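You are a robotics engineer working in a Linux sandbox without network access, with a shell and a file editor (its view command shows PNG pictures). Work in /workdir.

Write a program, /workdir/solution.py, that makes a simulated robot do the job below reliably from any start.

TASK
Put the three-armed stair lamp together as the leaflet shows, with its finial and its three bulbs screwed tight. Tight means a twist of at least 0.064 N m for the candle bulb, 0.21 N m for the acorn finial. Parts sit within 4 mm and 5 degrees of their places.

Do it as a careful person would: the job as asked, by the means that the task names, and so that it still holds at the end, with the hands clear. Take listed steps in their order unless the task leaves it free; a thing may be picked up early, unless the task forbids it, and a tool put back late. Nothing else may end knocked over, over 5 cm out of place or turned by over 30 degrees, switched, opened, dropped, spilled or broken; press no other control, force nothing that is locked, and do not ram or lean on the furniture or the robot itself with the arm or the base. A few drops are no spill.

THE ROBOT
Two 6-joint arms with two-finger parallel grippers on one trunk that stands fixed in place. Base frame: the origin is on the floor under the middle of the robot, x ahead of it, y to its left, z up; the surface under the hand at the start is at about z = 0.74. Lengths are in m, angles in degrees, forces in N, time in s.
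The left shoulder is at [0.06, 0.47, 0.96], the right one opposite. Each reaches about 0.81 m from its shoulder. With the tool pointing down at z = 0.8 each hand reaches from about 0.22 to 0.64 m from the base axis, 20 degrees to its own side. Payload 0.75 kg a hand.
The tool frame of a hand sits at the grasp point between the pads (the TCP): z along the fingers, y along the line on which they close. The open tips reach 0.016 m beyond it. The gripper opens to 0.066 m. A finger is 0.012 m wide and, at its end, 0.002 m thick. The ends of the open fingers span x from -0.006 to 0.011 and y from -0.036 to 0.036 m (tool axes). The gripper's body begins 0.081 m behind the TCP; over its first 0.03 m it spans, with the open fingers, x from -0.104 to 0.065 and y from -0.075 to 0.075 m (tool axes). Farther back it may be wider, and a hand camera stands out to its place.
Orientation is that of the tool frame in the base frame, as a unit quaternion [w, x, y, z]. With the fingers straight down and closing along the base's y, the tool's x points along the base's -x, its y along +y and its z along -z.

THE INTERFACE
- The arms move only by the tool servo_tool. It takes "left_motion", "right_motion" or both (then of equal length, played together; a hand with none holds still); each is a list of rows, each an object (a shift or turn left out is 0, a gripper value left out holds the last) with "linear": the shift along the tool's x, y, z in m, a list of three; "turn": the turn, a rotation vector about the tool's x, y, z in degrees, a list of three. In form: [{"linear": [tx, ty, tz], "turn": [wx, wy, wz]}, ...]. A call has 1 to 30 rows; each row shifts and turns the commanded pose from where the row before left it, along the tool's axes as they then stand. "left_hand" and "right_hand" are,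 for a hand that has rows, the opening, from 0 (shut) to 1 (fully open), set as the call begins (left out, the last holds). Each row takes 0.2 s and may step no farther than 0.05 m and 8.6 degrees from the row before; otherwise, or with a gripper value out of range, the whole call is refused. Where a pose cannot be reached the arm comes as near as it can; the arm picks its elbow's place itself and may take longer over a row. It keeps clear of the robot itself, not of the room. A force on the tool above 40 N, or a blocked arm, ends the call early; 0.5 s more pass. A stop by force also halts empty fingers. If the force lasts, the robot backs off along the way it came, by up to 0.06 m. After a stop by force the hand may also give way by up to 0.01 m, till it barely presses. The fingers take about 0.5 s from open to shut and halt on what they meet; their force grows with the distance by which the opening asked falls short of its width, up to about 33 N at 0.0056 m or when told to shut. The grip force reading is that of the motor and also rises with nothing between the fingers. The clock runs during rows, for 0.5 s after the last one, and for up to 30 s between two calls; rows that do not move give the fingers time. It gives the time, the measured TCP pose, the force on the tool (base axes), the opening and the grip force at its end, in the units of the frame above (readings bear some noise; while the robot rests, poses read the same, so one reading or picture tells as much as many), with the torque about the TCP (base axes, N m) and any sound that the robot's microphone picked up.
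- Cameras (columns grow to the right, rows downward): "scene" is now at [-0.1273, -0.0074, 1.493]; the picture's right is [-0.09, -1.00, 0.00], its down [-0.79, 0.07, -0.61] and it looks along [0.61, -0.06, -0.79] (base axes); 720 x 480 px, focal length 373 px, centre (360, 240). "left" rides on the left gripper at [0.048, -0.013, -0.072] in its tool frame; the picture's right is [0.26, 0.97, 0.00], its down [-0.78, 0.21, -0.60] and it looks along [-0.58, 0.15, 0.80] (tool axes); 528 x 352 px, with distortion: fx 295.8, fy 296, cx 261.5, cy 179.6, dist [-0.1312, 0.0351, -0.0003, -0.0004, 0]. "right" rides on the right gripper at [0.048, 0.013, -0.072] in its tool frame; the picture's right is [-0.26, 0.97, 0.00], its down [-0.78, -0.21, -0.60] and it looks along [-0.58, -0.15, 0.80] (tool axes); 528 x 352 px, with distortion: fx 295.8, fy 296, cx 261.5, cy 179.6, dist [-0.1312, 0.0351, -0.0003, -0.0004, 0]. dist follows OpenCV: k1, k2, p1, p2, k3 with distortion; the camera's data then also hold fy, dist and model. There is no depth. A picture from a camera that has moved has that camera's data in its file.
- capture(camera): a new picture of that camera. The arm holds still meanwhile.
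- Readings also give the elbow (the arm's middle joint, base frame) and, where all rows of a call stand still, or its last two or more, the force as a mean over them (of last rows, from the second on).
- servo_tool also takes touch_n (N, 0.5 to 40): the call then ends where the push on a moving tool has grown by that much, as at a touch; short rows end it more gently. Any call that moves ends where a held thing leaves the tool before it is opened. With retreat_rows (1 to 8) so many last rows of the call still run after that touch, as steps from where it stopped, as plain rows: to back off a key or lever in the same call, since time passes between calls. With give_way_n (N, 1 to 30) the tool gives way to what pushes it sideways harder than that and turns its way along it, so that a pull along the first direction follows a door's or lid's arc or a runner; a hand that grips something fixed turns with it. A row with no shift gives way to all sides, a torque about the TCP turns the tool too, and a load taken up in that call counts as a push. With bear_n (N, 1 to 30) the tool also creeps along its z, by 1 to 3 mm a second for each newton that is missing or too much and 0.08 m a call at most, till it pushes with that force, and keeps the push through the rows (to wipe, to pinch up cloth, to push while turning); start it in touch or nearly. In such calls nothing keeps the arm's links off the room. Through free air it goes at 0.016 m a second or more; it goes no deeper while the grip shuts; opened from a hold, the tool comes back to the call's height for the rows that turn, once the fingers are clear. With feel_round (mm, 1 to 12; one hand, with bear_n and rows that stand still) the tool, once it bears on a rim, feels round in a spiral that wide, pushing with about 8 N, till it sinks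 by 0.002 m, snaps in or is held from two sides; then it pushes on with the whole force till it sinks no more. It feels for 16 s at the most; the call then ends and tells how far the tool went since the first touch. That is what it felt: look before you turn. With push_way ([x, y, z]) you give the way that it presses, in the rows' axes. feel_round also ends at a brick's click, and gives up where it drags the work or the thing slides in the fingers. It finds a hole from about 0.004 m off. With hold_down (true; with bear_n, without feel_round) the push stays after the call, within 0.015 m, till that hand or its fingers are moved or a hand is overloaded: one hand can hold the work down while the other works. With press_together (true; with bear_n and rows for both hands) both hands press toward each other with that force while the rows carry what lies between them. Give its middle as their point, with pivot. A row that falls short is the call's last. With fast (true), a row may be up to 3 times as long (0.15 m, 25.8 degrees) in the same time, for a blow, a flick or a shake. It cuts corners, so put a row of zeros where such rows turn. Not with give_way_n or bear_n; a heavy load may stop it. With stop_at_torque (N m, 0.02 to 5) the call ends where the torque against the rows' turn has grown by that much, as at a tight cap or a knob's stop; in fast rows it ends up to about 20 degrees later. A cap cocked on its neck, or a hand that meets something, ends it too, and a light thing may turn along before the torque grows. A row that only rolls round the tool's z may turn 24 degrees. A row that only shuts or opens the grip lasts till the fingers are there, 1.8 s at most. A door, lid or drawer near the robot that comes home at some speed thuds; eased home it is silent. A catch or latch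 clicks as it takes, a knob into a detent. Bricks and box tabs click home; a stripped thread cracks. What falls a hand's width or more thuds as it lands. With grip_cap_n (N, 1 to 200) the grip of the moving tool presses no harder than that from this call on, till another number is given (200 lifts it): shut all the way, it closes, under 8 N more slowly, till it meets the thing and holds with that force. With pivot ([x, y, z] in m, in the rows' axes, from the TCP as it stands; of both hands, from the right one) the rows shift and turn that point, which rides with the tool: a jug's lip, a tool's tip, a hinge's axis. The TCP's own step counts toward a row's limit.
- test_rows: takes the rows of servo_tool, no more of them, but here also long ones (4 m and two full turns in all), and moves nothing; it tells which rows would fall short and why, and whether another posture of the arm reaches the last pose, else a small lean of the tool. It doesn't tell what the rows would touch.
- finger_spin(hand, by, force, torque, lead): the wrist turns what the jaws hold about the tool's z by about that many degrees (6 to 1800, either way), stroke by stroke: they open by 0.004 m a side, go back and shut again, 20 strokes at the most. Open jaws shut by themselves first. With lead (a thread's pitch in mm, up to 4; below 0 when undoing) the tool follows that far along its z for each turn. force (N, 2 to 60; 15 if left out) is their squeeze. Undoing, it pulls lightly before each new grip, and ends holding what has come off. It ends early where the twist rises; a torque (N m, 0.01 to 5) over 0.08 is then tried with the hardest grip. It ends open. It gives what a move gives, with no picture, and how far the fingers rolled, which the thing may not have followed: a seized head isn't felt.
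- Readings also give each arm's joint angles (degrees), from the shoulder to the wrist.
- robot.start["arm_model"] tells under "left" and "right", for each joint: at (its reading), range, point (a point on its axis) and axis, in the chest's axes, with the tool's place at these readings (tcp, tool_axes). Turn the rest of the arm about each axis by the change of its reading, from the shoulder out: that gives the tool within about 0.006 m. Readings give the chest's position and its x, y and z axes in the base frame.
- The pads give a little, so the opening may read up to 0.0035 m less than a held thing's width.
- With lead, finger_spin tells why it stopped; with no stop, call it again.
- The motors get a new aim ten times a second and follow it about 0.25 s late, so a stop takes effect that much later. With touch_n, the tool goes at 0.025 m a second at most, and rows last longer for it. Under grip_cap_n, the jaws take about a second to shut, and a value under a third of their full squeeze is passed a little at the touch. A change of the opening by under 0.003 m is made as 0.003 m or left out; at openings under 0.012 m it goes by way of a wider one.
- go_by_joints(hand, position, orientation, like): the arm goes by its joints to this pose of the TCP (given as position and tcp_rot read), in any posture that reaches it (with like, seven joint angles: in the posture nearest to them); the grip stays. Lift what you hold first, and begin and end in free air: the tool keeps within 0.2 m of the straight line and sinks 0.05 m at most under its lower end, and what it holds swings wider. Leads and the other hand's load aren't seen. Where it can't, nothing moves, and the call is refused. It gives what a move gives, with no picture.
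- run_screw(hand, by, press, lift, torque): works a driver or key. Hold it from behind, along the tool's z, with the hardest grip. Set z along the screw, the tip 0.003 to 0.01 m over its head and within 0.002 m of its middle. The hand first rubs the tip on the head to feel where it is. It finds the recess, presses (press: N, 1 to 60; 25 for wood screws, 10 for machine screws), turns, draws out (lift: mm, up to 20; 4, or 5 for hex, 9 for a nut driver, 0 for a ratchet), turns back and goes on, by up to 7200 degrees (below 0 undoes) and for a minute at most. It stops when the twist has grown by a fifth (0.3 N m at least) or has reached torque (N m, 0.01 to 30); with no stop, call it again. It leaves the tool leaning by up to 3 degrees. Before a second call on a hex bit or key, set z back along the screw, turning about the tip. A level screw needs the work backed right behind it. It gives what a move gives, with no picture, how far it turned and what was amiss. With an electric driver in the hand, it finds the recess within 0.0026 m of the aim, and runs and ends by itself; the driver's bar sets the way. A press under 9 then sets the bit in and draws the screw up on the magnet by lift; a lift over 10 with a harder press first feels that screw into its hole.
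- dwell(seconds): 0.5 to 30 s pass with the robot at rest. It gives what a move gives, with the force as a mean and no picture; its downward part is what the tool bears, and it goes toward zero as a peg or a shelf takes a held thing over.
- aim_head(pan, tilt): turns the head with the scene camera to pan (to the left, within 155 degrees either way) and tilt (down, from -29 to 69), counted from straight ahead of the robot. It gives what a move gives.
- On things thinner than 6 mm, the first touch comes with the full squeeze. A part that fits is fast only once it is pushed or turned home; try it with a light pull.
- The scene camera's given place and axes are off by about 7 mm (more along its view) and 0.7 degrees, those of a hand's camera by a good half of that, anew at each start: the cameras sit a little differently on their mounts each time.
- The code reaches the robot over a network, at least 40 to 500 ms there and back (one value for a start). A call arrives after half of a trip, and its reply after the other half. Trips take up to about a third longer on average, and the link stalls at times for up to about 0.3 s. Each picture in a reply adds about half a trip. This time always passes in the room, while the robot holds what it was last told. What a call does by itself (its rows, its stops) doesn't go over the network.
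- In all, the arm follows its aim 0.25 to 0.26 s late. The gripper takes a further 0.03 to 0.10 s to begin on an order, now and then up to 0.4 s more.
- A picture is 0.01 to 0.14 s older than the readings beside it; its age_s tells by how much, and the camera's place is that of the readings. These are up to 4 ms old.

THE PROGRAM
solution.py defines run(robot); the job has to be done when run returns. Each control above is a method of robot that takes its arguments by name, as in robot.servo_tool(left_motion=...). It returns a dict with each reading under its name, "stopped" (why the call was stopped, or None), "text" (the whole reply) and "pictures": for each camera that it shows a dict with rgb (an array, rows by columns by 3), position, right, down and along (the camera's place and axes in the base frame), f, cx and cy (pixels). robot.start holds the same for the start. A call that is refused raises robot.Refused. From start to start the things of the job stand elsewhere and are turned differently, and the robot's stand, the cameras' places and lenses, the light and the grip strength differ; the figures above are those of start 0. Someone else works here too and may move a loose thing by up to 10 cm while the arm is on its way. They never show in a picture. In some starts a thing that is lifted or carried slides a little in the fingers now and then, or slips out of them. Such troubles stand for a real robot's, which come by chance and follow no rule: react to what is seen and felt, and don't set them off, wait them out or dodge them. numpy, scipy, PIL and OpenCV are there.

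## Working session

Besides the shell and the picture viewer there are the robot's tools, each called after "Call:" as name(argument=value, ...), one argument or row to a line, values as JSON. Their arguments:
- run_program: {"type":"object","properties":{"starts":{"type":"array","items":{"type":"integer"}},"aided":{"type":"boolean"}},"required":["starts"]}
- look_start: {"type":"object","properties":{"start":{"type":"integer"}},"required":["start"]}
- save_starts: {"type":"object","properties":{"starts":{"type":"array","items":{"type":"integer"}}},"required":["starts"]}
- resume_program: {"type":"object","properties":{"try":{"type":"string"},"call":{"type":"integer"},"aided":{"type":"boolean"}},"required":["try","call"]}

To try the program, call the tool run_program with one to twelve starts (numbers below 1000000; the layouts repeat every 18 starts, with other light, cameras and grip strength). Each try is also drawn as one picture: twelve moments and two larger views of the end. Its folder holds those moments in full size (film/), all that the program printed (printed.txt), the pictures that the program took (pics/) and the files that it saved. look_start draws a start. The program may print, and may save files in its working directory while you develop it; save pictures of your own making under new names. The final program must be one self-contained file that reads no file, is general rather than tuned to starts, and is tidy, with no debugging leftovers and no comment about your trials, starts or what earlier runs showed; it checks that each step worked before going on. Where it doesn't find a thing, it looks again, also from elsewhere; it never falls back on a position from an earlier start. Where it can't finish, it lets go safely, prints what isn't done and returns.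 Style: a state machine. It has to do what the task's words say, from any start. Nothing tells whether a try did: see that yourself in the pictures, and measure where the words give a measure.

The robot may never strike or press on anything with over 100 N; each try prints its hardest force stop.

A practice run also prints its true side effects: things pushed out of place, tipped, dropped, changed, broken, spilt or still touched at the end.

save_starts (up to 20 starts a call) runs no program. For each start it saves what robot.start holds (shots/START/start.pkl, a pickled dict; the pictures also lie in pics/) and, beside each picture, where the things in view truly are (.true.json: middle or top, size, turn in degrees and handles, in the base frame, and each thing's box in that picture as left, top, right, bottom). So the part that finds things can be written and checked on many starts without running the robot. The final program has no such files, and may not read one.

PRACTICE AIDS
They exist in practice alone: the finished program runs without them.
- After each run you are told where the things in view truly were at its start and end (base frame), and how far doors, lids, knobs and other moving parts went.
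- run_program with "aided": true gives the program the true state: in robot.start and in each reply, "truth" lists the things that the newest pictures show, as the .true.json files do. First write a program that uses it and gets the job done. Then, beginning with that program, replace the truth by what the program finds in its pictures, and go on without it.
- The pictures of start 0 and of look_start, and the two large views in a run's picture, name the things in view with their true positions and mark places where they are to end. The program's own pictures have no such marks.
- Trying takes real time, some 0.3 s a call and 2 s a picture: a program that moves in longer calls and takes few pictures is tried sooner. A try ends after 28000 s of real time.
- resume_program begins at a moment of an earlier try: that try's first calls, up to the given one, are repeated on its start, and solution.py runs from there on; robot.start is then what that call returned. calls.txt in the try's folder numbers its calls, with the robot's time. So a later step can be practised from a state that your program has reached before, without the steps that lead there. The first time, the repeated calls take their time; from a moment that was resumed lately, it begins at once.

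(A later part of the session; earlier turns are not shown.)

```bash
cd /workdir && cat src/h_world.py
```

```text
# ---------------------------------------------------------------- the robot among the things

class Head:
    """The scene camera's pose as the robot gives it."""

    def __init__(self, picture):
        self.T = from_picture(picture)

    @staticmethod
    def jacobian():
        return np.zeros((6, Belief.SIZE))


class World:
    """All that is known about the robot and the table, kept up to date from pictures."""

    SEEN = 0.5

    def __init__(self, robot):
        self.robot, self.belief, self.rng = robot, Belief(), np.random.default_rng(0)
        self.kinds, self.open_fingers = catalogue(), Shape(finger_solids())
        self.lamp_room = Shape([Lathe([(0, 0), (160, 0), (160, 150), (0, 150)], BRASS)], 8 * MM)
        self.hands = [Hand(self.belief, self.call, robot.start, name) for name in ('left', 'right')]
        self.head = Head(robot.start['pictures']['scene'])
        self.eye = Body(self.belief, np.eye(4), self.head)
        self.eye.loosen(0.6, (5, 5, 9), self.eye.T)
        self.things = [Thing(self.belief, kind) for kind in self.kinds.values() for _ in range(kind.count)]
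        self.table_colours, self.table_sides, self.mirages = {}, None, []

    def call(self, tool, **arguments):
        try:
            reply = getattr(self.robot, tool)(**arguments)
        except self.robot.Refused as refusal:
            for hand in self.hands:
                hand.lose_aim()
            raise Trouble(f'{tool} was refused: {refusal}') from None
        if 'left_position' in reply:
            for hand in self.hands:
                hand.read(reply)
        return reply

    def all(self, name):
        return [thing for thing in self.things if thing.kind.name == name]

    def known(self, but=()):
        return [thing for thing in self.things if thing.known and thing not in but]

    def on_table(self, points):
        """How far each point (x, y) lies inside the table's edge."""
        return -(points @ self.table_sides[:, :2].T + self.table_sides[:, 2]).max(-1)

    # -- looking

    def find_table(self, view):
        """Takes the table's outline from the green that a view from the head shows."""
        green = cv2.morphologyEx((view.share[..., GREEN] > 0.6).astype(np.uint8), cv2.MORPH_OPEN, np.ones((5, 5)))
        _, patches, sizes, _ = cv2.connectedComponentsWithStats(green)
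        pixels = np.argwhere(patches == 1 + np.argmax(sizes[1:, cv2.CC_STAT_AREA]))[:, ::-1]
        outline = cv2.convexHull(pixels.astype(np.int32))[:, 0]
        self.table_sides = ConvexHull(view.on_level(outline, TABLE_Z)[:, :2]).equations

    def table_in(self, view):
        """The pixels of a view that look down on the table, well inside its edge."""
        pixels = np.mgrid[0:view.width:4, 0:view.height:4].T
        inside = self.on_table(view.on_level(pixels, TABLE_Z)[..., :2]) > 15 * MM
        return cv2.resize(inside.astype(np.uint8), (view.width, view.height), interpolation=cv2.INTER_NEAREST) > 0

    def picture(self, hand=None):
        """A new view from a hand's camera, or from the head."""
        name, camera = (hand.name, hand.camera) if hand else ('scene', self.eye)
        picture = self.call('capture', camera=name)['pictures'][name]
        if hand:
            hand.read_picture(picture)
        else:
            self.head.T = from_picture(picture)
        colour = table_colour(picture['rgb'])
        if colour is not None or name not in self.table_colours:
            self.table_colours[name] = np.array([137.0, 150.0, 124.0]) if colour is None else colour
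        view = View(picture, camera.T, self.table_colours[name])
        view.camera = camera
        return view

    def mask_robot(self, view):
        view.robot_depth[:] = 9
        for hand in self.hands:
            if view.camera is not hand.camera:
                for centre, radius in zip(*hand.balls()):
                    view.hide_behind(centre + CUBE * (0.85 * radius + 4 * MM), 1)
                continue
            depths = np.arange(16, -65, -4)
            sections = [[(x, y + hand.opening / MM / 2, z) for x in s[:2] for y in s[2:]]
                        for z, s in zip(depths, map(finger_section, depths))]
            for mirror in (1, -1):
                for piece in zip(sections, sections[1:]):
                    view.hide_behind(apply(hand.T, np.vstack(piece) * (MM, mirror * MM, MM)), 3)

    def find_fingers(self, hand, view):
        """Measures how the camera sits on the hand, from the open fingers in its picture."""
        relation = hand.fingers.against(hand.camera)
        spread = relation @ self.belief.P @ relation.T
        fit = best_fit(view, self.open_fingers, hand.T, spread, [], False, self.rng)
        if fit is None or fit.support < 0.4:
            return False
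        self.belief.update(fit.rows @ relation, fit.values, fit.noise())
        view.T = hand.camera.T
        return True

    def in_front_of(self, view, thing, T):
        """The known things that may hide parts of a thing at pose T."""
        eye, middle = view.T[:3, 3], apply(T, thing.shape.centre)
        way, found = unit(middle - eye), []
        for other in self.known(but=[thing]):
            to = other.middle - eye
            if norm(to - way * np.clip(to @ way, 0, norm(middle - eye))) < other.shape.radius + thing.shape.radius:
                found.append((other.shape, other.T))
        return found

    def measure(self, view, thing, thorough):
        """Fits a thing near where it is believed to be, and learns from that.

        Gives True if it is there, False if it is not, and None if this view cannot tell.
        """
        relation, others = thing.against(view.camera), self.in_front_of(view, thing, thing.T)
        spread, fit, play, merit = relation @ self.belief.P @ relation.T, None, None, -1
        for k, wider in enumerate(thing.plays()[:3 if thorough else 1]):
            tried = best_fit(view, thing.shape, thing.T, spread + wider, others, thing.kind.is_round, self.rng)
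            if tried is None:
                return None
            if tried.support * min(1, tried.edges / max((fit or tried).edges, 1) + 0.2) - 0.025 * k > merit:
                fit, play, merit = tried, wider, tried.support - 0.025 * k
        note_fit(self, view, thing, fit)
        if fit.support < self.SEEN or fit.edges < 20:
            return False if fit.support < 0.35 and fit.edges >= 30 else None
        if self.belief.surprise(fit.rows @ relation, fit.values, fit.noise()) > 25:
            if fit.support < 0.6:
                return None
            self.belief.P[thing.slot, thing.slot] += play + np.outer(fit.step, fit.step)
        self.learn(view, thing, fit)
        return True

    def learn(self, view, thing, fit):
        self.belief.update(fit.rows @ thing.against(view.camera), fit.values, fit.noise())
        view.T = view.camera.T

    def look(self, hand=None, first=()):
        """Takes a picture and measures all that it shows; gives the view, with the outcome for each thing."""
        view = self.picture(hand)
        self.mask_robot(view)
        sizes = {}
        for thing in self.known():
            middle = apply(inv(view.T), thing.middle)
            size = view.focal[0] * thing.shape.radius / norm(middle)
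            outside = np.abs(view.project(middle) - view.middle) - view.middle
            if middle[2] > 0 and outside.max() < size and (hand is None or norm(middle) < 0.45 or thing in first):
                sizes[thing] = size
        view.outcome = {}
        for thing in sorted(sizes, key=lambda t: (t.kind.name == 'leaflet', t in first, -sizes[t])):
            view.outcome[thing] = seen = self.measure(view, thing, thing in first)
            if seen is not None:
                thing.misses = 0 if seen else thing.misses + 1
        return view

    # -- keeping clear

    @staticmethod
    def gaps(centres, radii, obstacles, limit):
        """For each set of balls, its least distance from the obstacles (shape, pose), up to limit."""
        least = np.full(len(centres), limit)
        for shape, T in obstacles:
            offset = centres - apply(T, shape.centre)
            near = np.einsum('kni,kni->kn', offset, offset) < (shape.radius + radii + limit) ** 2
            sets, balls = np.nonzero(near)
            if len(sets):
                np.minimum.at(least, sets, shape.distance(apply(inv(T), centres[sets, balls])) - radii[balls])
        return least

    def obstacles(self, but=()):
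        return [(thing.shape, thing.T) for thing in self.known(but)]

    def clearance(self, hand, q, opening, obstacles, limit=30 * MM, others=True):
        """For each posture, how far the hand and arm stay from the table, the obstacles and the rest of the robot."""
        frames, gripper = hand.frames(q), gripper_balls(opening)
        limb = limb_balls(frames)
        centres = np.concatenate([apply(frames[-1], gripper[:, :3]), limb], 1)
        radii = np.r_[gripper[:, 3], LIMB_RADII]
        padded = radii + np.where(radii > 16 * MM, 4 * MM, 0)
        least = np.minimum(self.gaps(centres, padded, obstacles, limit), (centres[..., 2] - padded).min(1) - TABLE_Z)
        bench = np.maximum(centres[:, :len(gripper), 0] - 0.195, centres[:, :len(gripper), 2] - 0.84)
        least = np.minimum(least, (bench - padded[:len(gripper)]).min(1))
        body = centres[:, :len(BODY_BALLS) - 3, None]
        own = np.linalg.norm(body - limb[:, None], axis=3) - BODY_BALLS[:-3, 3, None] - (LIMB_RADII - 10 * MM)
        least = np.minimum(least, np.where(own.min((1, 2)) < 0, -1, 1))
        if others:
            there, sizes = self.other(hand).balls()
            big, large = radii > 10 * MM, sizes > 10 * MM
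            apart = np.linalg.norm(centres[:, big, None] - there[large], axis=3) - radii[big, None] - sizes[large]
            least = np.minimum(least, apart.min((1, 2)) - 40 * MM)
        return least

    def load_clearance(self, thing, poses, obstacles, limit=30 * MM):
        points = apply(poses, thing.shape.skin[:250])
        least = self.gaps(points, np.zeros(points.shape[1]), obstacles, limit)
        return np.minimum(least, points[..., 2].min(1) - TABLE_Z)

    def other(self, hand):
        return self.hands[1 - self.hands.index(hand)]

    # -- travelling

    def room_at(self, hand, q):
        obstacles = self.obstacles(but=[hand.load])
        room = self.clearance(hand, q, hand.opening, obstacles)
        if hand.load:
            room = np.minimum(room, self.load_clearance(hand.load, hand.frames(q)[-1] @ hand.load.local, obstacles))
        return room

    def route(self, hand, goal, margin):
        """Postures that lead to the goal by straight moves of the joints, clear of everything; None if none do."""
        start = hand.q
        ends = self.room_at(hand, np.array([start, goal]))
        tips = hand.frames(np.array([start, goal]))[-1][:, :3, 3]

        def free(a, b):
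            count = 2 + int(np.abs((b - a) * (0.6, 0.6, 0.5, 0.25, 0.25, 0.12)).sum() / (12 * MM))
            q = np.linspace(a, b, count)
            away = np.linalg.norm(hand.frames(q)[-1][:, None, :3, 3] - tips, axis=2)
            need = np.minimum(margin, (np.minimum(ends, margin) - 3 * MM + 0.2 * away).min(1))
            return all((self.room_at(hand, q[k::3]) >= need[k::3]).all() for k in range(min(3, count)))

        def raised(q, height):
            for inward in (0, 0.3, 0.7):
                T = hand.frames(q)[-1]
                back = unit((shoulder(hand.side) - T[:3, 3]) * (1, 1, 0))
                higher = hand.posture_near(moved(T, height * (UP + inward * back)), q)
                if within_limits(higher):
                    return higher
            return q

        if free(start, goal):
            return [goal]
        for height in (0.03, 0.06, 0.1, 0.15, 0.22):
            a, b, middle = raised(start, height), raised(goal, height), raised((start + goal) / 2, 1.5 * height)
            for vias in ([a], [b], [a, b], [a, middle, b]):
                stops = [start, *vias, goal]
                if all(free(p, q) for p, q in zip(stops, stops[1:])):
                    return stops[1:]
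        trees = [[[start]], [[goal]]]
        for _ in range(150):
            base = raised(start + self.rng.uniform() * (goal - start), self.rng.uniform(0.02, 0.25))
            q = np.clip(base + self.rng.normal(0, (12, 12, 12, 20, 20, 30)) * DEG, JOINT_LOW, JOINT_HIGH)
            if self.room_at(hand, q[None])[0] < margin:
                continue
            joined = []
            for tree in trees:
                nearest = sorted(tree, key=lambda branch: norm(branch[-1] - q))[:2]
                joined.append(next((branch + [q] for branch in nearest if free(branch[-1], q)), None))
                tree += [joined[-1]] if joined[-1] else []
            if all(joined):
                return joined[0][1:] + joined[1][-2::-1]
        return None

    def travel(self, hand, goal):
        """Takes a hand through free air to a posture."""
        stops = self.route(hand, goal, 22 * MM) or self.route(hand, goal, 10 * MM)
        if stops is None:
            raise Trouble(f'no free way for the {hand.name} hand')
        for before, stop in zip([hand.q] + stops, stops):
            legs = int(np.ceil(np.abs((stop - before) * (1, 1, 1, 0.5, 0.7, 0.3)).max() / (40 * DEG)))
            for leg in range(legs):
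                hand.jump(before + (stop - before) * (leg + 1) / legs)

    def park(self, hand):
        """Takes a hand out of the other's way and out of the head's view."""
        if np.abs(hand.q - PARKED).max() > 8 * DEG:
            self.travel(hand, PARKED)

    def viewpoints(self, hand, point, but=()):
        """Postures from which a hand's camera has a point in view between its fingers, as (cost, hand, posture)."""
        yaw, pitch, distance = np.meshgrid(np.arange(0, 360, 22.5) * DEG, np.array([-15, 0, 15, 30, 45]) * DEG,
                                           (0.19, 0.24, 0.3))
        tools, distance = tool_facing(yaw.ravel(), pitch.ravel()), distance.ravel()
        cameras = tools @ hand.camera.local
        sight = cameras[:, :3, :3] @ unit((0.03 * hand.side, -0.17, 1))
        eyes = point - distance[:, None] * sight
        tools[:, :3, 3] = eyes - cameras[:, :3, 3]
        q = hand.postures(tools)[:, 0]
        cost = 0.3 * strain(q) + 25 * distance + (np.arccos(-sight[:, 2]) / (15 * DEG) - 2.2) ** 2 + 0.2 * np.abs(q - hand.q).sum(1)
        live = np.flatnonzero(np.isfinite(cost))
        live = live[self.clearance(hand, q[live], FULL_OPENING, self.obstacles(), others=False) > 25 * MM]
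        for shape, T in self.obstacles(but):
            into = inv(T)
            cost[live] += 5 * shape.blocks(np.tile(apply(into, point), (len(live), 1)), apply(into, eyes[live]), 0.01)
        return [(cost[k], hand, q[k]) for k in live]

    def go_and_see(self, point, but=(), vary=0):
        """Takes the camera that is best placed for it to a view of a point; gives its hand, or None."""
        views = [view for hand in self.hands for view in self.viewpoints(hand, point, but)]
        views.sort(key=lambda view: view[0] + self.rng.uniform(0, 2 * min(vary, 3)))
        for _, hand, q in views[:4]:
            self.park(self.other(hand))
            if self.route(hand, q, 22 * MM):
                self.travel(hand, q)
                if hand.opening < FULL_OPENING - 4 * MM:
                    hand.set_opening(FULL_OPENING)
                return hand
        return None
```

```bash
cd /workdir && cat src/j_plan.py
```

```text
# ---------------------------------------------------------------- choosing grasps and places

STANDOFF = 50 * MM
BLOCK_CORNER = np.array([-96, 7.8, -50.7]) * MM
CORNER_FIRST = np.array([-10, -10, 0]) * DEG


class Place:
    """Where a thing is, or is to be: a pose on a parent, which it enters from above by depth.

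    The fit is close over the last stretch, named gate; peg is the point of the thing that must find the way in.
    """

    def __init__(self, local, parent=None, depth=0.0, gate=None, peg=(0, 0, 0), cost=0.0):
        self.local, self.parent, self.depth, self.peg, self.cost = local, parent, depth, np.array(peg, float), cost
        self.gate = depth if gate is None else gate
        self.clear_height = max(depth, 15 * MM) + 25 * MM

    @property
    def T(self):
        return self.local if self.parent is None else self.parent.T @ self.local

    @property
    def in_lamp(self):
        return self.parent is not None and self.parent.kind.is_part


def holder_places(holder):
    if holder.kind.name == 'bulb holder':
        return [Place(T @ shift(z=6.5 * MM), holder, 13.5 * MM) for T in BULB_HOLES]
    return [Place(T @ shift(0, 90.5 * MM, 75 * MM) @ rz(np.pi / 2) @ ry(2.8 * DEG), holder, 6 * MM, peg=BLOCK_CORNER)
            for T in ARM_POCKETS]


def lamp_places(name, parent):
    """The places in the lamp for a kind of part, on the foot or on an arm."""
    if name == 'arm':
        return [Place(T @ shift(ARM_SPAN * MM, 0, SOCKET_TOP * MM), parent, 20.8 * MM, peg=BLOCK_CORNER) for T in SLOTS]
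    if name == 'bulb':
        return [Place(shift(z=-14 * MM), parent, 14 * MM)]
    if name == 'shade':
        return [Place(shift(z=-29 * MM), parent, 89 * MM, 7.7 * MM)]
    height = HUB_TOP + {'cover': 0, 'column': 28, 'finial': 88}[name]
    return [Place(shift(z=height * MM), parent, (ROD_TOP - height) * MM)]


def free_places(world, thing):
    """The places for a thing, in the lamp and in its holder, that no other has taken."""
    name = thing.kind.name
    places = [place for holder in world.all(name + ' holder') if holder.known for place in holder_places(holder)]
    if name in ('bulb', 'shade'):
        places += [place for arm in world.all('arm') if arm.in_lamp for place in lamp_places(name, arm)]
    elif name in ('arm', 'cover', 'column', 'finial'):
        places += [place for foot in world.all('foot') if foot.known for place in lamp_places(name, foot)]
    others = [other for other in world.all(name) if other.known and other is not thing]
    return [place for place in places if all(gap(place.T, other.T)[0] > 25 * MM for other in others)]


def find_seat(world, thing):
    """Notes the place, if any, in which a thing is seen to stand, and lets it ride with that."""
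    thing.seat = None
    for place in free_places(world, thing):
        off = inv(place.T) @ thing.T
        peg = apply(off, place.peg) - place.peg
        if norm(peg[:2]) < 12 * MM and -8 * MM < peg[2] < place.depth + 8 * MM and lean(off) < 25 * DEG:
            if thing.kind.is_round or abs(heading(off[:3, 0])) < 20 * DEG:
                thing.seat = place
    thing.pass_to(thing.seat.parent if thing.seat else None)


def opening_for(width):
    return np.minimum(FULL_OPENING, width + 22 * MM)


def strain(q):
    """How awkward postures are for fine work: stretched out, with a straight wrist, or twisted."""
    stretched, straight = np.maximum(55 * DEG - q[..., 2], 0), np.maximum(28 * DEG - np.abs(q[..., 4]), 0)
    cost = (stretched / (14 * DEG)) ** 2 + (straight / (8 * DEG)) ** 2 + 2 * (q[..., 4] < 0)
    cost += (q[..., 3] / (90 * DEG)) ** 2 + 0.3 * (q[..., 5] / np.pi) ** 2
    return np.where(within_limits(q) & (np.abs(q[..., 4]) > 12 * DEG), cost, np.inf)


def upright_frame(thing, T):
    """The pose of a round thing spun so that its y axis is level; that of another thing as it is."""
    if not thing.kind.is_round or abs(T[2, 2]) > 0.9:
        return T
    return T @ rz(np.arctan2(-T[2, 1], -T[2, 0]))


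class Access:
    """The cost, for one hand, of each grasp of a thing at a place, with the posture that it takes.

    The grasps are the tool's poses in the thing's frame: those of its kind unless others are given, with their width.
    """

    def __init__(self, world, hand, thing, place, obstacles, grasps=None, width=None):
        if grasps is None:
            grasps, width = thing.kind.grasps, thing.kind.width
        self.hand, self.place, self.frame = hand, place, upright_frame(thing, place.T)
        self.tools, width = self.frame @ grasps, np.broadcast_to(width, len(grasps))
        stages = [(self.tools, opening_for(width)), (shift(z=place.clear_height) @ self.tools, width),
                  (self.tools @ shift(z=-STANDOFF), opening_for(width))]
        if place.peg.any():
            tipped = turned(self.frame, self.frame[:3, :3] @ (CORNER_FIRST * (1, 1.5, 0)), apply(self.frame, place.peg))
            stages.append((moved(tipped, place.depth * UP) @ grasps, width))
        q = hand.postures(np.stack([poses for poses, _ in stages]))
        cost = np.where(np.abs(q - q[0]).max((0, 3)) < 45 * DEG, strain(q).max(0), np.inf)
        branch, rows = np.argmin(cost, 1), np.arange(len(grasps))
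        q, self.cost = q[:, rows, branch], cost[rows, branch]
        self.q = q[0]
        slant = np.arccos(np.clip(-self.tools[:, 2, 2], -1, 1))
        self.cost += np.where(slant < 80 * DEG, (slant / (55 * DEG)) ** 2, np.inf)
        if place.peg.any():
            self.cost += 3 * (1 + grasps[:, 1, 1])
        for stage, (_, openings) in enumerate(stages):
            for opening in np.unique(openings):
                live = np.flatnonzero(np.isfinite(self.cost) & (openings == opening))
                if not len(live):
                    continue
                room = world.clearance(hand, q[stage, live], opening, obstacles, 12 * MM, others=False)
                self.cost[live] += np.where(room > 1 * MM, ((12 * MM - room) / (8 * MM)) ** 2, np.inf)
                if stage == 0:
                    room = world.clearance(hand, q[0, live], opening, [(thing.shape, self.frame)], others=False)
                    self.cost[live[room < 0.5 * MM]] = np.inf
        self.cost += world.rng.uniform(0, min(thing.troubles, 3), len(grasps))
        self.best = int(np.argmin(self.cost))
        self.open = np.isfinite(self.cost[self.best])


class Move:
    """One hand's way to take a thing from one place to another."""

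    def __init__(self, kind, source, target):
        self.hand, self.source, self.target = source.hand, source, target
        putting = np.repeat(target.cost.reshape(-1, YAWS).min(1), YAWS) if kind.is_round else target.cost
        self.grasp = int(np.argmin(source.cost + putting))
        self.cost = source.cost[self.grasp] + putting[self.grasp]


def free_spots(world, radius, obstacles, wishes):
    """For each wished place, a nearby one on the table with room for a thing of this radius and a hand."""
    grid = np.mgrid[0.24:0.68:0.015, -0.62:0.62:0.015].reshape(2, -1).T
    grid = grid[world.on_table(grid) > radius + 20 * MM]
    column = np.stack([np.c_[grid, np.full(len(grid), TABLE_Z + z)] for z in (0.01, 0.04, 0.08, 0.14)], 1)
    room = world.gaps(column, radius + np.array([0, 0, 0.01, 0.03]), obstacles, 45 * MM)
    spots = []
    for wish in wishes:
        cost = np.linalg.norm(grid - wish, axis=1) - 3 * room + np.where(room < 12 * MM, np.inf, 0)
        if len(cost) and np.isfinite(cost.min()):
            spot = grid[np.argmin(cost)]
            spots += [spot] if all(norm(spot - other) > 0.04 for other in spots) else []
    return spots


def stopovers(world, thing, obstacles):
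    """Places where a thing can be put down and taken anew."""
    kind, places = thing.kind, []
    wishes = [(0.3, 0), (0.45, 0)] + [(x, side * y) for side in (1, -1)
                                      for x, y in ((0.3, 0.2), (0.48, 0.16), (0.32, 0.38), (0.5, 0.4))]
    for spot in free_spots(world, thing.shape.radius, obstacles, wishes):
        for rest in kind.stable_rests():
            lying = lean(rest) > 1 * DEG
            places += [Place(shift(*spot, TABLE_Z) @ rz(yaw) @ rest, cost=2.0 * lying + 6 * norm(spot - (0.38, 0)))
                       for yaw in (np.arange(8) * np.pi / 4 if lying else [0])]
    for place in free_places(world, thing):
        rest = [(shape, T) for shape, T in obstacles if shape is not place.parent.shape]
        if not place.in_lamp and world.load_clearance(thing, place.T[None], rest)[0] > 3 * MM:
            place.cost = 1.0
            places.append(place)
    return places


def first_move(world, thing, goals, keep_free=()):
    """The cost of the cheapest chain of moves that brings a thing to one of the goals, and its first move."""
    regrasp = 7.0
    obstacles = world.obstacles(but=[thing])

    def accesses(place):
        return [Access(world, hand, thing, place, obstacles) for hand in world.hands]

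    def cheapest(sources, ends):
        """From the accesses of one place to any of (accesses, cost of the rest)."""
        options = [(Move(thing.kind, source, target), rest) for targets, rest in ends
                   for source, target in zip(sources, targets) if source.open and target.open]
        return min(((move.cost + rest, move) for move, rest in options), key=lambda o: o[0], default=(np.inf, None))

    here = accesses(thing.place)
    if not any(access.open for access in here):
        return np.inf, None
    ends = [(accesses(goal), goal.cost) for goal in goals]
    cost, move = cheapest(here, ends)
    if cost > regrasp + 1 + min(goal.cost for goal in goals):
        stops = [accesses(place) for place in stopovers(world, thing, obstacles + list(keep_free))]
        reach = ends
        for _ in range(2):
            reach = [(stop, regrasp + stop[0].place.cost + cheapest(stop, reach)[0]) for stop in stops]
            reach = ends + sorted((end for end in reach if np.isfinite(end[1])), key=lambda end: end[1])[:40]
            cost, move = cheapest(here, reach)
            if cost < 2 * regrasp + 2:
                break
    return cost, move


# ---------------------------------------------------------------- choosing where the lamp stands

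FOOT_RADIUS, LAMP_RADIUS = 70 * MM, 136 * MM


class Site:
    """The best spot for the foot: one where every screwed part can be reached from straight above."""

    def __init__(self, world):
        foot = world.all('foot')[0]
        here, upright = foot.T[:2, 3], rz(heading(foot.T[:3, 0]))
        spots = np.vstack([here, np.mgrid[0.32:0.56:0.01, -0.24:0.245:0.01].reshape(2, -1).T])
        way = np.linalg.norm(spots - here, axis=1)
        cost = 8 * way + 4 * (way > 0) + np.where(world.on_table(spots) > FOOT_RADIUS + 10 * MM, 0, np.inf)
        sockets = [apply(upright @ T, (ARM_SPAN * MM, 0, 0.18)) for T in SLOTS]
        for point in sockets + [0.235 * UP]:
            tools = np.tile(TOOL_DOWN, (len(spots), 1, 1))
            tools[:, :3, 3] = np.c_[spots, np.full(len(spots), TABLE_Z)] + point
            elbows = np.nan_to_num([hand.postures(tools)[:, 0, 2] for hand in world.hands])
            cost += np.where(elbows.max(0) > 30 * DEG, (np.maximum(55 * DEG - elbows.max(0), 0) / (14 * DEG)) ** 2, 99)
        for hand in world.hands:
            farthest = np.max([np.linalg.norm(spots + s[:2] - shoulder(hand.side)[:2], axis=1) for s in sockets], 0)
            cost += 25 * np.clip(farthest - 0.64, 0, 0.12)
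        track = here + np.linspace(0, 1, 12)[:, None, None] * (spots - here)
        blocking = {}
        for thing in world.known(but=[foot]):
            outline = apply(thing.T, thing.shape.skin[:150])[:, :2]
            apart = np.linalg.norm(track[..., None, :] - outline, axis=3).min(2)
            passing = (apart[1:].min(0) < np.minimum(FOOT_RADIUS + 12 * MM, apart[0] - 1 * MM)) & (way > 0)
            if thing.kind.is_part:
                blocking[thing] = passing | (apart[-1] < LAMP_RADIUS + (35 if thing.kind.name == 'shade' else 15) * MM)
                cost += 2.5 * blocking[thing]
            else:
                room = apart[-1] - (LAMP_RADIUS if thing.kind.name == 'leaflet' else FOOT_RADIUS + 10 * MM)
                cost += 99 * (passing | (room < 0)) + 30 * np.maximum(0.09 - room, 0)
        best = np.argmin(cost)
        self.cost, self.reached = cost[best], best == 0
        self.place = Place(shift(*spots[best], TABLE_Z) @ upright)
        self.in_the_way = [thing for thing, blocks in blocking.items() if blocks[best]]
        self.keep_free = [(world.lamp_room, self.place.T)] + [(foot.shape, shift(*spot, TABLE_Z))
                                                               for spot in track[:, best]]
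```

```bash
cd /workdir && cat src/k_carry.py
```

```text
# ---------------------------------------------------------------- handling one thing

class Grasp:
    """One hand's hold on one thing, from the approach to the release."""

    def __init__(self, world, thing, source, row):
        self.world, self.thing, self.kind, self.hand = world, thing, thing.kind, source.hand
        self.source, self.q = source.place, source.q[row]
        self.relation = inv(thing.T) @ source.tools[row]
        self.width, self.point = thing.kind.width[row], thing.kind.height[row] * UP
        self.held, self.rescues, self.over = 0.0, 0, True
        say('take', self.kind.name, world.things.index(thing), self.hand.name, 'pitch', self.kind.pitch[row] / DEG, 'yaw', self.kind.yaw[row] / DEG, 'cost', source.cost[row], self.q / DEG)

    def tool(self, back=0.0):
        return self.thing.T @ self.relation @ shift(z=-back)

    def see(self, *more):
        return self.world.look(self.hand, [*more, self.thing]).outcome.get(self.thing)

    def approach(self):
        world, hand = self.world, self.hand
        world.park(world.other(hand))
        hand.set_opening(opening_for(self.width))
        world.travel(hand, hand.posture_near(self.tool(STANDOFF), self.q))
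        for back, pace in ((26 * MM, 20 * MM), (0, 6 * MM)):
            if not self.see():
                self.thing.checked = False
                raise Trouble(f'the {self.kind.name} is not where it was')
            self.over = False
            hand.glide(self.tool(back), pace)
        hand.settle(self.tool(), within=1 * MM, tries=3)
        say('settled', untwist(inv(self.tool()) @ hand.T) / ([DEG] * 3 + [MM] * 3))

    def close(self):
        hand, thing = self.hand, self.thing
        thing.pass_to(hand)
        hand.set_opening(0, self.kind.squeeze)
        say('grip', hand.opening / MM, self.width / MM)
        if not -5.5 * MM < hand.opening - self.width < 2 * MM:
            thing.pass_to(self.source.parent)
            thing.checked = False
            raise Trouble(f'the fingers did not close on the {self.kind.name} as they should')
        hand.load, thing.grip, thing.seat, thing.tight, self.held = thing, self.point, None, False, hand.opening
        point = apply(thing.T, self.point)
        frame = pose(hand.T[:3, :3], point)
        thing.loosen((2, 0.7, 2), (0.3, 2, 0.3), frame)
        centred = moved(thing.T, -apply(inv(hand.T), point)[1] * hand.T[:3, 1])
        thing.pull(centred, 1e3, (1e3, 0.2, 1e3), frame, hand)

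    def watch(self, pivot, *more):
        """Measures the thing in the hand, where it may have turned by about this many degrees."""
        frame = pose(self.hand.T[:3, :3], apply(self.thing.T, self.point))
        self.thing.loosen(pivot * np.array([0.3, 1, 0.3]), 0.1 * pivot, frame)
        if not any(self.see(*more) for _ in range(2)):
            raise Trouble(f'the {self.kind.name} does not show in the fingers as it should')

    def lift(self):
        self.hand.glide(moved(self.hand.T, self.source.clear_height * UP), 8 * MM, free=False)
        self.hand.learn_sag()
        self.watch(1)
        say('in hand', untwist(self.relation @ self.thing.local) / ([DEG] * 3 + [MM] * 3), 'sag', self.hand.sag / DEG)

    def drag(self, place):
        """Slides the thing over the table to a place; the growing lag of the arm supplies the force."""
        hand, thing = self.hand, self.thing
        sag, height = hand.sag, hand.T[2, 3]
        for _ in range(16):
            way = (place.T[:3, 3] - thing.T[:3, 3]) * (1, 1, 0)
            say('drag', way / MM, heading(thing.T[:3, 0]) / DEG, force(hand))
            if norm(way) < 6 * MM:
                break
            goal = moved(hand.T, unit(way) * min(norm(way), 35 * MM) + (height + 1 * MM - hand.T[2, 3]) * UP)
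            hand.glide(goal, 5 * MM, free=False)
            hand.learn_sag()
            thing.loosen(2, 1, shift(*hand.T[:3, 3]))
            self.see()
        hand.sag = sag

    def holds(self):
        return self.hand.opening > self.held - 4 * MM

    def rise(self):
        """Takes the held thing straight up until it is clear of all else."""
        hand, thing = self.hand, self.thing
        for _ in range(6):
            if self.world.load_clearance(thing, thing.T[None], self.world.obstacles(but=[thing]))[0] > 15 * MM:
                break
            hand.glide(moved(hand.T, 20 * MM * UP), 5 * MM, free=False)
        hand.learn_sag()

    def give_up(self, parent=None):
        """From now on the thing does not go with the hand."""
        thing = self.thing
        thing.pass_to(parent)
        self.hand.load = thing.grip = None
        thing.checked = False
        thing.loosen(1.5, 1.5, thing.level_frame)
        if thing.kind.name == 'foot':
            level = shift(*thing.T[:2, 3], TABLE_Z) @ rz(heading(thing.T[:3, 0]))
            thing.pull(level, (0.1, 0.1, 1e3), (1e3, 1e3, 0.1), shift(*thing.T[:3, 3]))

    def withdraw(self):
        """Opens the fingers and backs away along them."""
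        self.hand.set_opening(opening_for(self.width))
        self.over = True
        self.hand.glide(self.hand.T @ shift(z=-STANDOFF), 10 * MM)

    def release(self, parent=None):
        thing = self.thing
        self.hand.relax()
        self.give_up(parent)
        self.withdraw()
        thing.checked = bool(self.see())
        find_seat(self.world, thing)
        say('released', thing.checked, thing.seat and (inv(thing.seat.T) @ thing.T)[:3, 3] / MM, lean(thing.T) / DEG, truth_near(thing))

    def abandon(self):
        """Lowers the thing until it meets what is below it, and lets go."""
        hand, thing = self.hand, self.thing
        for _ in range(30):
            room = self.world.load_clearance(thing, thing.T[None], self.world.obstacles(but=[thing]))[0]
            if room < 1.5 * MM or not self.holds():
                break
            hand.glide(moved(hand.frames(hand.rest)[-1], -room * UP), 5 * MM, free=False)
        self.release()


class Screwing(Grasp):
    """A hold from straight above on a part that stands on its thread."""

    def __init__(self, world, thing):
        seat, kind = thing.seat, thing.kind
        place = Place(seat.local @ shift(z=(inv(seat.T) @ thing.T)[2, 3]), seat.parent)
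        options = [Access(world, hand, thing, place, world.obstacles(but=[thing])) for hand in world.hands]
        for access in options:
            access.cost += np.where(kind.pitch == 0, np.nan_to_num(access.q[:, 5] / (60 * DEG)) ** 2, np.inf)
        access = min(options, key=lambda option: option.cost.min())
        if not np.isfinite(access.cost.min()):
            raise Trouble(f'no hand reaches the {kind.name} from above')
        super().__init__(world, thing, access, np.argmin(access.cost))
        self.seat, self.on_seat = seat, inv(seat.T) @ access.tools[np.argmin(access.cost)]
        self.depth = self.point[2] - self.on_seat[2, 3] + place.T[2, 3] - seat.T[2, 3]

    @property
    def height(self):
        return (inv(self.seat.T) @ self.thing.T)[2, 3]

    def tool(self, back=0.0):
        return self.seat.T @ pose(self.on_seat[:3, :3], (self.height + self.point[2] - self.depth + back) * UP)

    def tighten(self):
        world, hand, thing, kind = self.world, self.hand, self.thing, self.kind
        for _ in range(6):
            r = world.call('finger_spin', hand=hand.name, by=720, force=30 if kind.name == 'finial' else 15, torque=kind.torque, lead=kind.lead)
            say('spin', [l for l in r['text'].split('\n') if not l.startswith(('left_', 'right_', 'chest', 'head'))], hand.q / DEG, hand.T[:3, 3] / MM)
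            hand.lose_aim()
            thing.loosen(2, (1, 1, 4), thing.level_frame)
            self.see(self.seat.parent)
            say('now', (inv(thing.seat.T) @ thing.T)[:3, 3] / MM, lean(thing.T) / DEG, truth_near(thing), truth_near(world.all('foot')[0]))
            if 'twist' in r['text']:
                break
        thing.tight = True
        self.withdraw()


class Setting:
    """Brings a held thing to the best of some places and sets it in. Heights count from where it is to end."""

    def __init__(self, grasp, places):
        self.grasp, self.world, self.hand, self.thing = grasp, grasp.world, grasp.hand, grasp.thing
        held = inv(self.thing.local)[None]
        if self.thing.kind.is_round:
            held = rz(np.arange(YAWS) * 2 * np.pi / YAWS + np.pi / 2 - heading(held[0, :3, 1])) @ held
        obstacles = self.world.obstacles(but=[self.thing])
        options = [Access(self.world, self.hand, self.thing, place, obstacles, held, grasp.width) for place in places]
        access = min(options, key=lambda a: a.cost[a.best] + a.place.cost, default=None)
        if access is None or not access.open:
            raise Trouble(f'the {self.thing.kind.name} cannot be set down as it is held')
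        self.place, self.q, self.tilt = access.place, access.q[access.best], np.zeros(3)
        self.spin = (inv(self.place.T) @ access.tools[access.best] @ self.thing.local)[:3, :3]
        say('put', self.thing.kind.name, 'on', self.place.parent and self.place.parent.kind.name, self.place.T[:3, 3] / MM, 'cost', access.cost[access.best], self.q / DEG)

    @property
    def peg(self):
        return apply(self.thing.local, self.place.peg)

    def spot(self, height, aside=(0, 0)):
        return apply(self.place.T, self.place.peg + (*aside, 0)) + height * UP

    def tool(self, height, aside=(0, 0)):
        R = self.place.T[:3, :3] @ exp(self.tilt) @ self.spin
        return pose(R, self.spot(height, aside)) @ shift(*-self.place.peg) @ inv(self.thing.local)

    @property
    def off(self):
        """How far the peg lies beside its way in."""
        d = apply(self.thing.T, self.place.peg) - self.spot(0)
        return (self.place.T[:3, :3].T @ (d - d[2] * UP))[:2]

    @property
    def height(self):
        return (apply(self.thing.T, self.place.peg) - self.spot(0))[2]

    def watch(self, pivot):
        self.grasp.watch(pivot, *filter(None, [self.place.parent]))
        self.say('seen')

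    def arrive(self):
        self.world.travel(self.hand, self.hand.posture_near(self.tool(self.place.clear_height), self.q))
        self.watch(1)
        if self.place.parent and self.place.parent.misses:
            raise Trouble(f'the {self.place.parent.kind.name} is not where it was')

    def hover(self, height, aside=(0, 0), within=0.8 * MM):
        """Comes down in short steps, each of which also mends the sideways error."""
        hand = self.hand
        q = hand.posture_near(self.tool(height - 6 * MM, aside), hand.q)
        if not within_limits(q) or self.world.clearance(hand, q[None], hand.opening,
                                                        self.world.obstacles(but=[self.thing]))[0] < 0:
            raise Trouble(f'no room to set the {self.thing.kind.name} in as it is held')
        if self.place.depth > height + 10 * MM:
            hand.settle(self.tool(self.place.depth + 8 * MM), self.peg, 2 * MM, 3)
            hand.slide_to(self.peg, self.spot(height + 10 * MM), 8 * MM)
        hand.settle(self.tool(height + 10 * MM, aside), self.peg, 3 * MM, 3)
        self.watch(0.5)
        hand.settle(self.tool(height + 8 * MM, aside), self.peg, 4 * MM, 2)
        for _ in range(7):
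            if self.height < height + 1 * MM and norm(self.off - aside) < within:
                break
            hand.slide_to(self.peg, self.spot(max(height, self.height - 3 * MM), aside))
        self.say('hover')

    def press(self, height, aside=(0, 0)):
        self.hand.slide_to(self.peg, self.spot(height, aside), 2.5 * MM, False)
        self.say('pressed')

    def wiggle(self, start, end, radius, rock=0.0, bias=0.0):
        """Circles while it presses from one height to another, and rocks by so many degrees."""
        poses = []
        for k in range(1, 25):
            size, angle = min(1, k / 3, (24 - k) / 6), k * np.pi / 4
            self.tilt = DEG * np.array([0.4 * size * rock * np.cos(0.75 * angle),
                                        size * rock * np.sin(0.75 * angle) - bias * min(1, k / 3), 0])
            aside = size * radius * np.array([np.cos(angle), np.sin(angle)])
            poses.append(self.tool(start + (end - start) * min(1, k / 18), aside))
        self.hand.follow(poses, False)
        self.say('wiggled')

    def straighten(self):
        """Rights a block whose corner is in the pocket, pressing it into that corner."""
        now = log((inv(self.place.T) @ self.thing.T)[:3, :3])[:2] / DEG
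        keys = np.array([(-5, -2.5, 2.5, *now), (-7, -2, 2, -4, max(now[1], -5)), (-10, 0, 0, 0, -2.5)])
        poses = []
        for row in np.vstack([np.linspace(keys[0], keys[1], 7)[1:], np.linspace(keys[1], keys[2], 5)[1:]]):
            self.tilt = np.r_[row[3:], 0] * DEG
            poses.append(self.tool(self.place.depth + row[0] * MM, row[1:3] * MM))
        self.hand.follow(poses, False)

    def enter_corner_first(self):
        """A square block finds its pocket tilted: one corner dips in and is drawn into the pocket's corner."""
        depth, inside = self.place.depth, np.array([3.2, -3.2]) * MM
        self.tilt = CORNER_FIRST
        self.hover(depth + 3 * MM, inside, 1.5 * MM)
        self.press(depth - 5 * MM, inside)
        self.press(depth - 5.5 * MM, -0.7 * inside)
        self.watch(3)
        if self.height > depth - 0.7 * MM or norm(self.off) > 3.5 * MM:
            return False
        self.straighten()
        self.watch(3)
        return self.height < depth - 3 * MM and norm(self.off) < 3.5 * MM

    def enter_straight(self):
        gate = self.place.gate
        self.hover(gate + 2 * MM)
        self.press(gate - 5 * MM)
        self.watch(2)
        if self.height > gate - 3 * MM:
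            self.wiggle(self.height - 2 * MM, self.height - 3 * MM, 2 * MM)
            self.watch(2)
        return self.height < gate - 3 * MM

    def enter(self):
        if self.place.depth == 0:
            self.hover(5 * MM, within=3 * MM)
            return
        for _ in range(4):
            if self.enter_corner_first() if self.place.peg.any() else self.enter_straight():
                return
            self.hand.glide(moved(self.hand.T, 15 * MM * UP), 5 * MM, free=False)
            self.hand.learn_sag()
            self.watch(2)
        raise Trouble(f'the {self.thing.kind.name} does not find its way in')

    def lower(self):
        """Presses on lightly until the thing is down or goes no farther."""
        stuck = 0
        for _ in range(20):
            before = self.height
            if self.place.peg.any():
                if before < 1.5 * MM:
                    break
                self.wiggle(before - 1 * MM, max(before - 12 * MM, -3 * MM), 1.2 * MM, 2.5, 1.5)
                self.watch(3)
            else:
                step = 7 if before < 16 * MM or before > self.place.gate - 18 * MM else 14
                goal = max(before - step * MM, -3 * MM)
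                self.press(goal)
                if self.height < 1 * MM:
                    break
                if self.height > max(goal + 3 * MM, 2.5 * MM) and self.place.depth:
                    self.wiggle(self.height - 1 * MM, self.height - 4 * MM, (2 + 0.5 * stuck) * MM)
                    self.watch(1)
            stuck = stuck + 1 if self.height > before - 1 * MM else 0
            if stuck >= (1 if self.height < 2.5 * MM or self.thing.kind.torque else 3):
                break
        self.watch(1)
```

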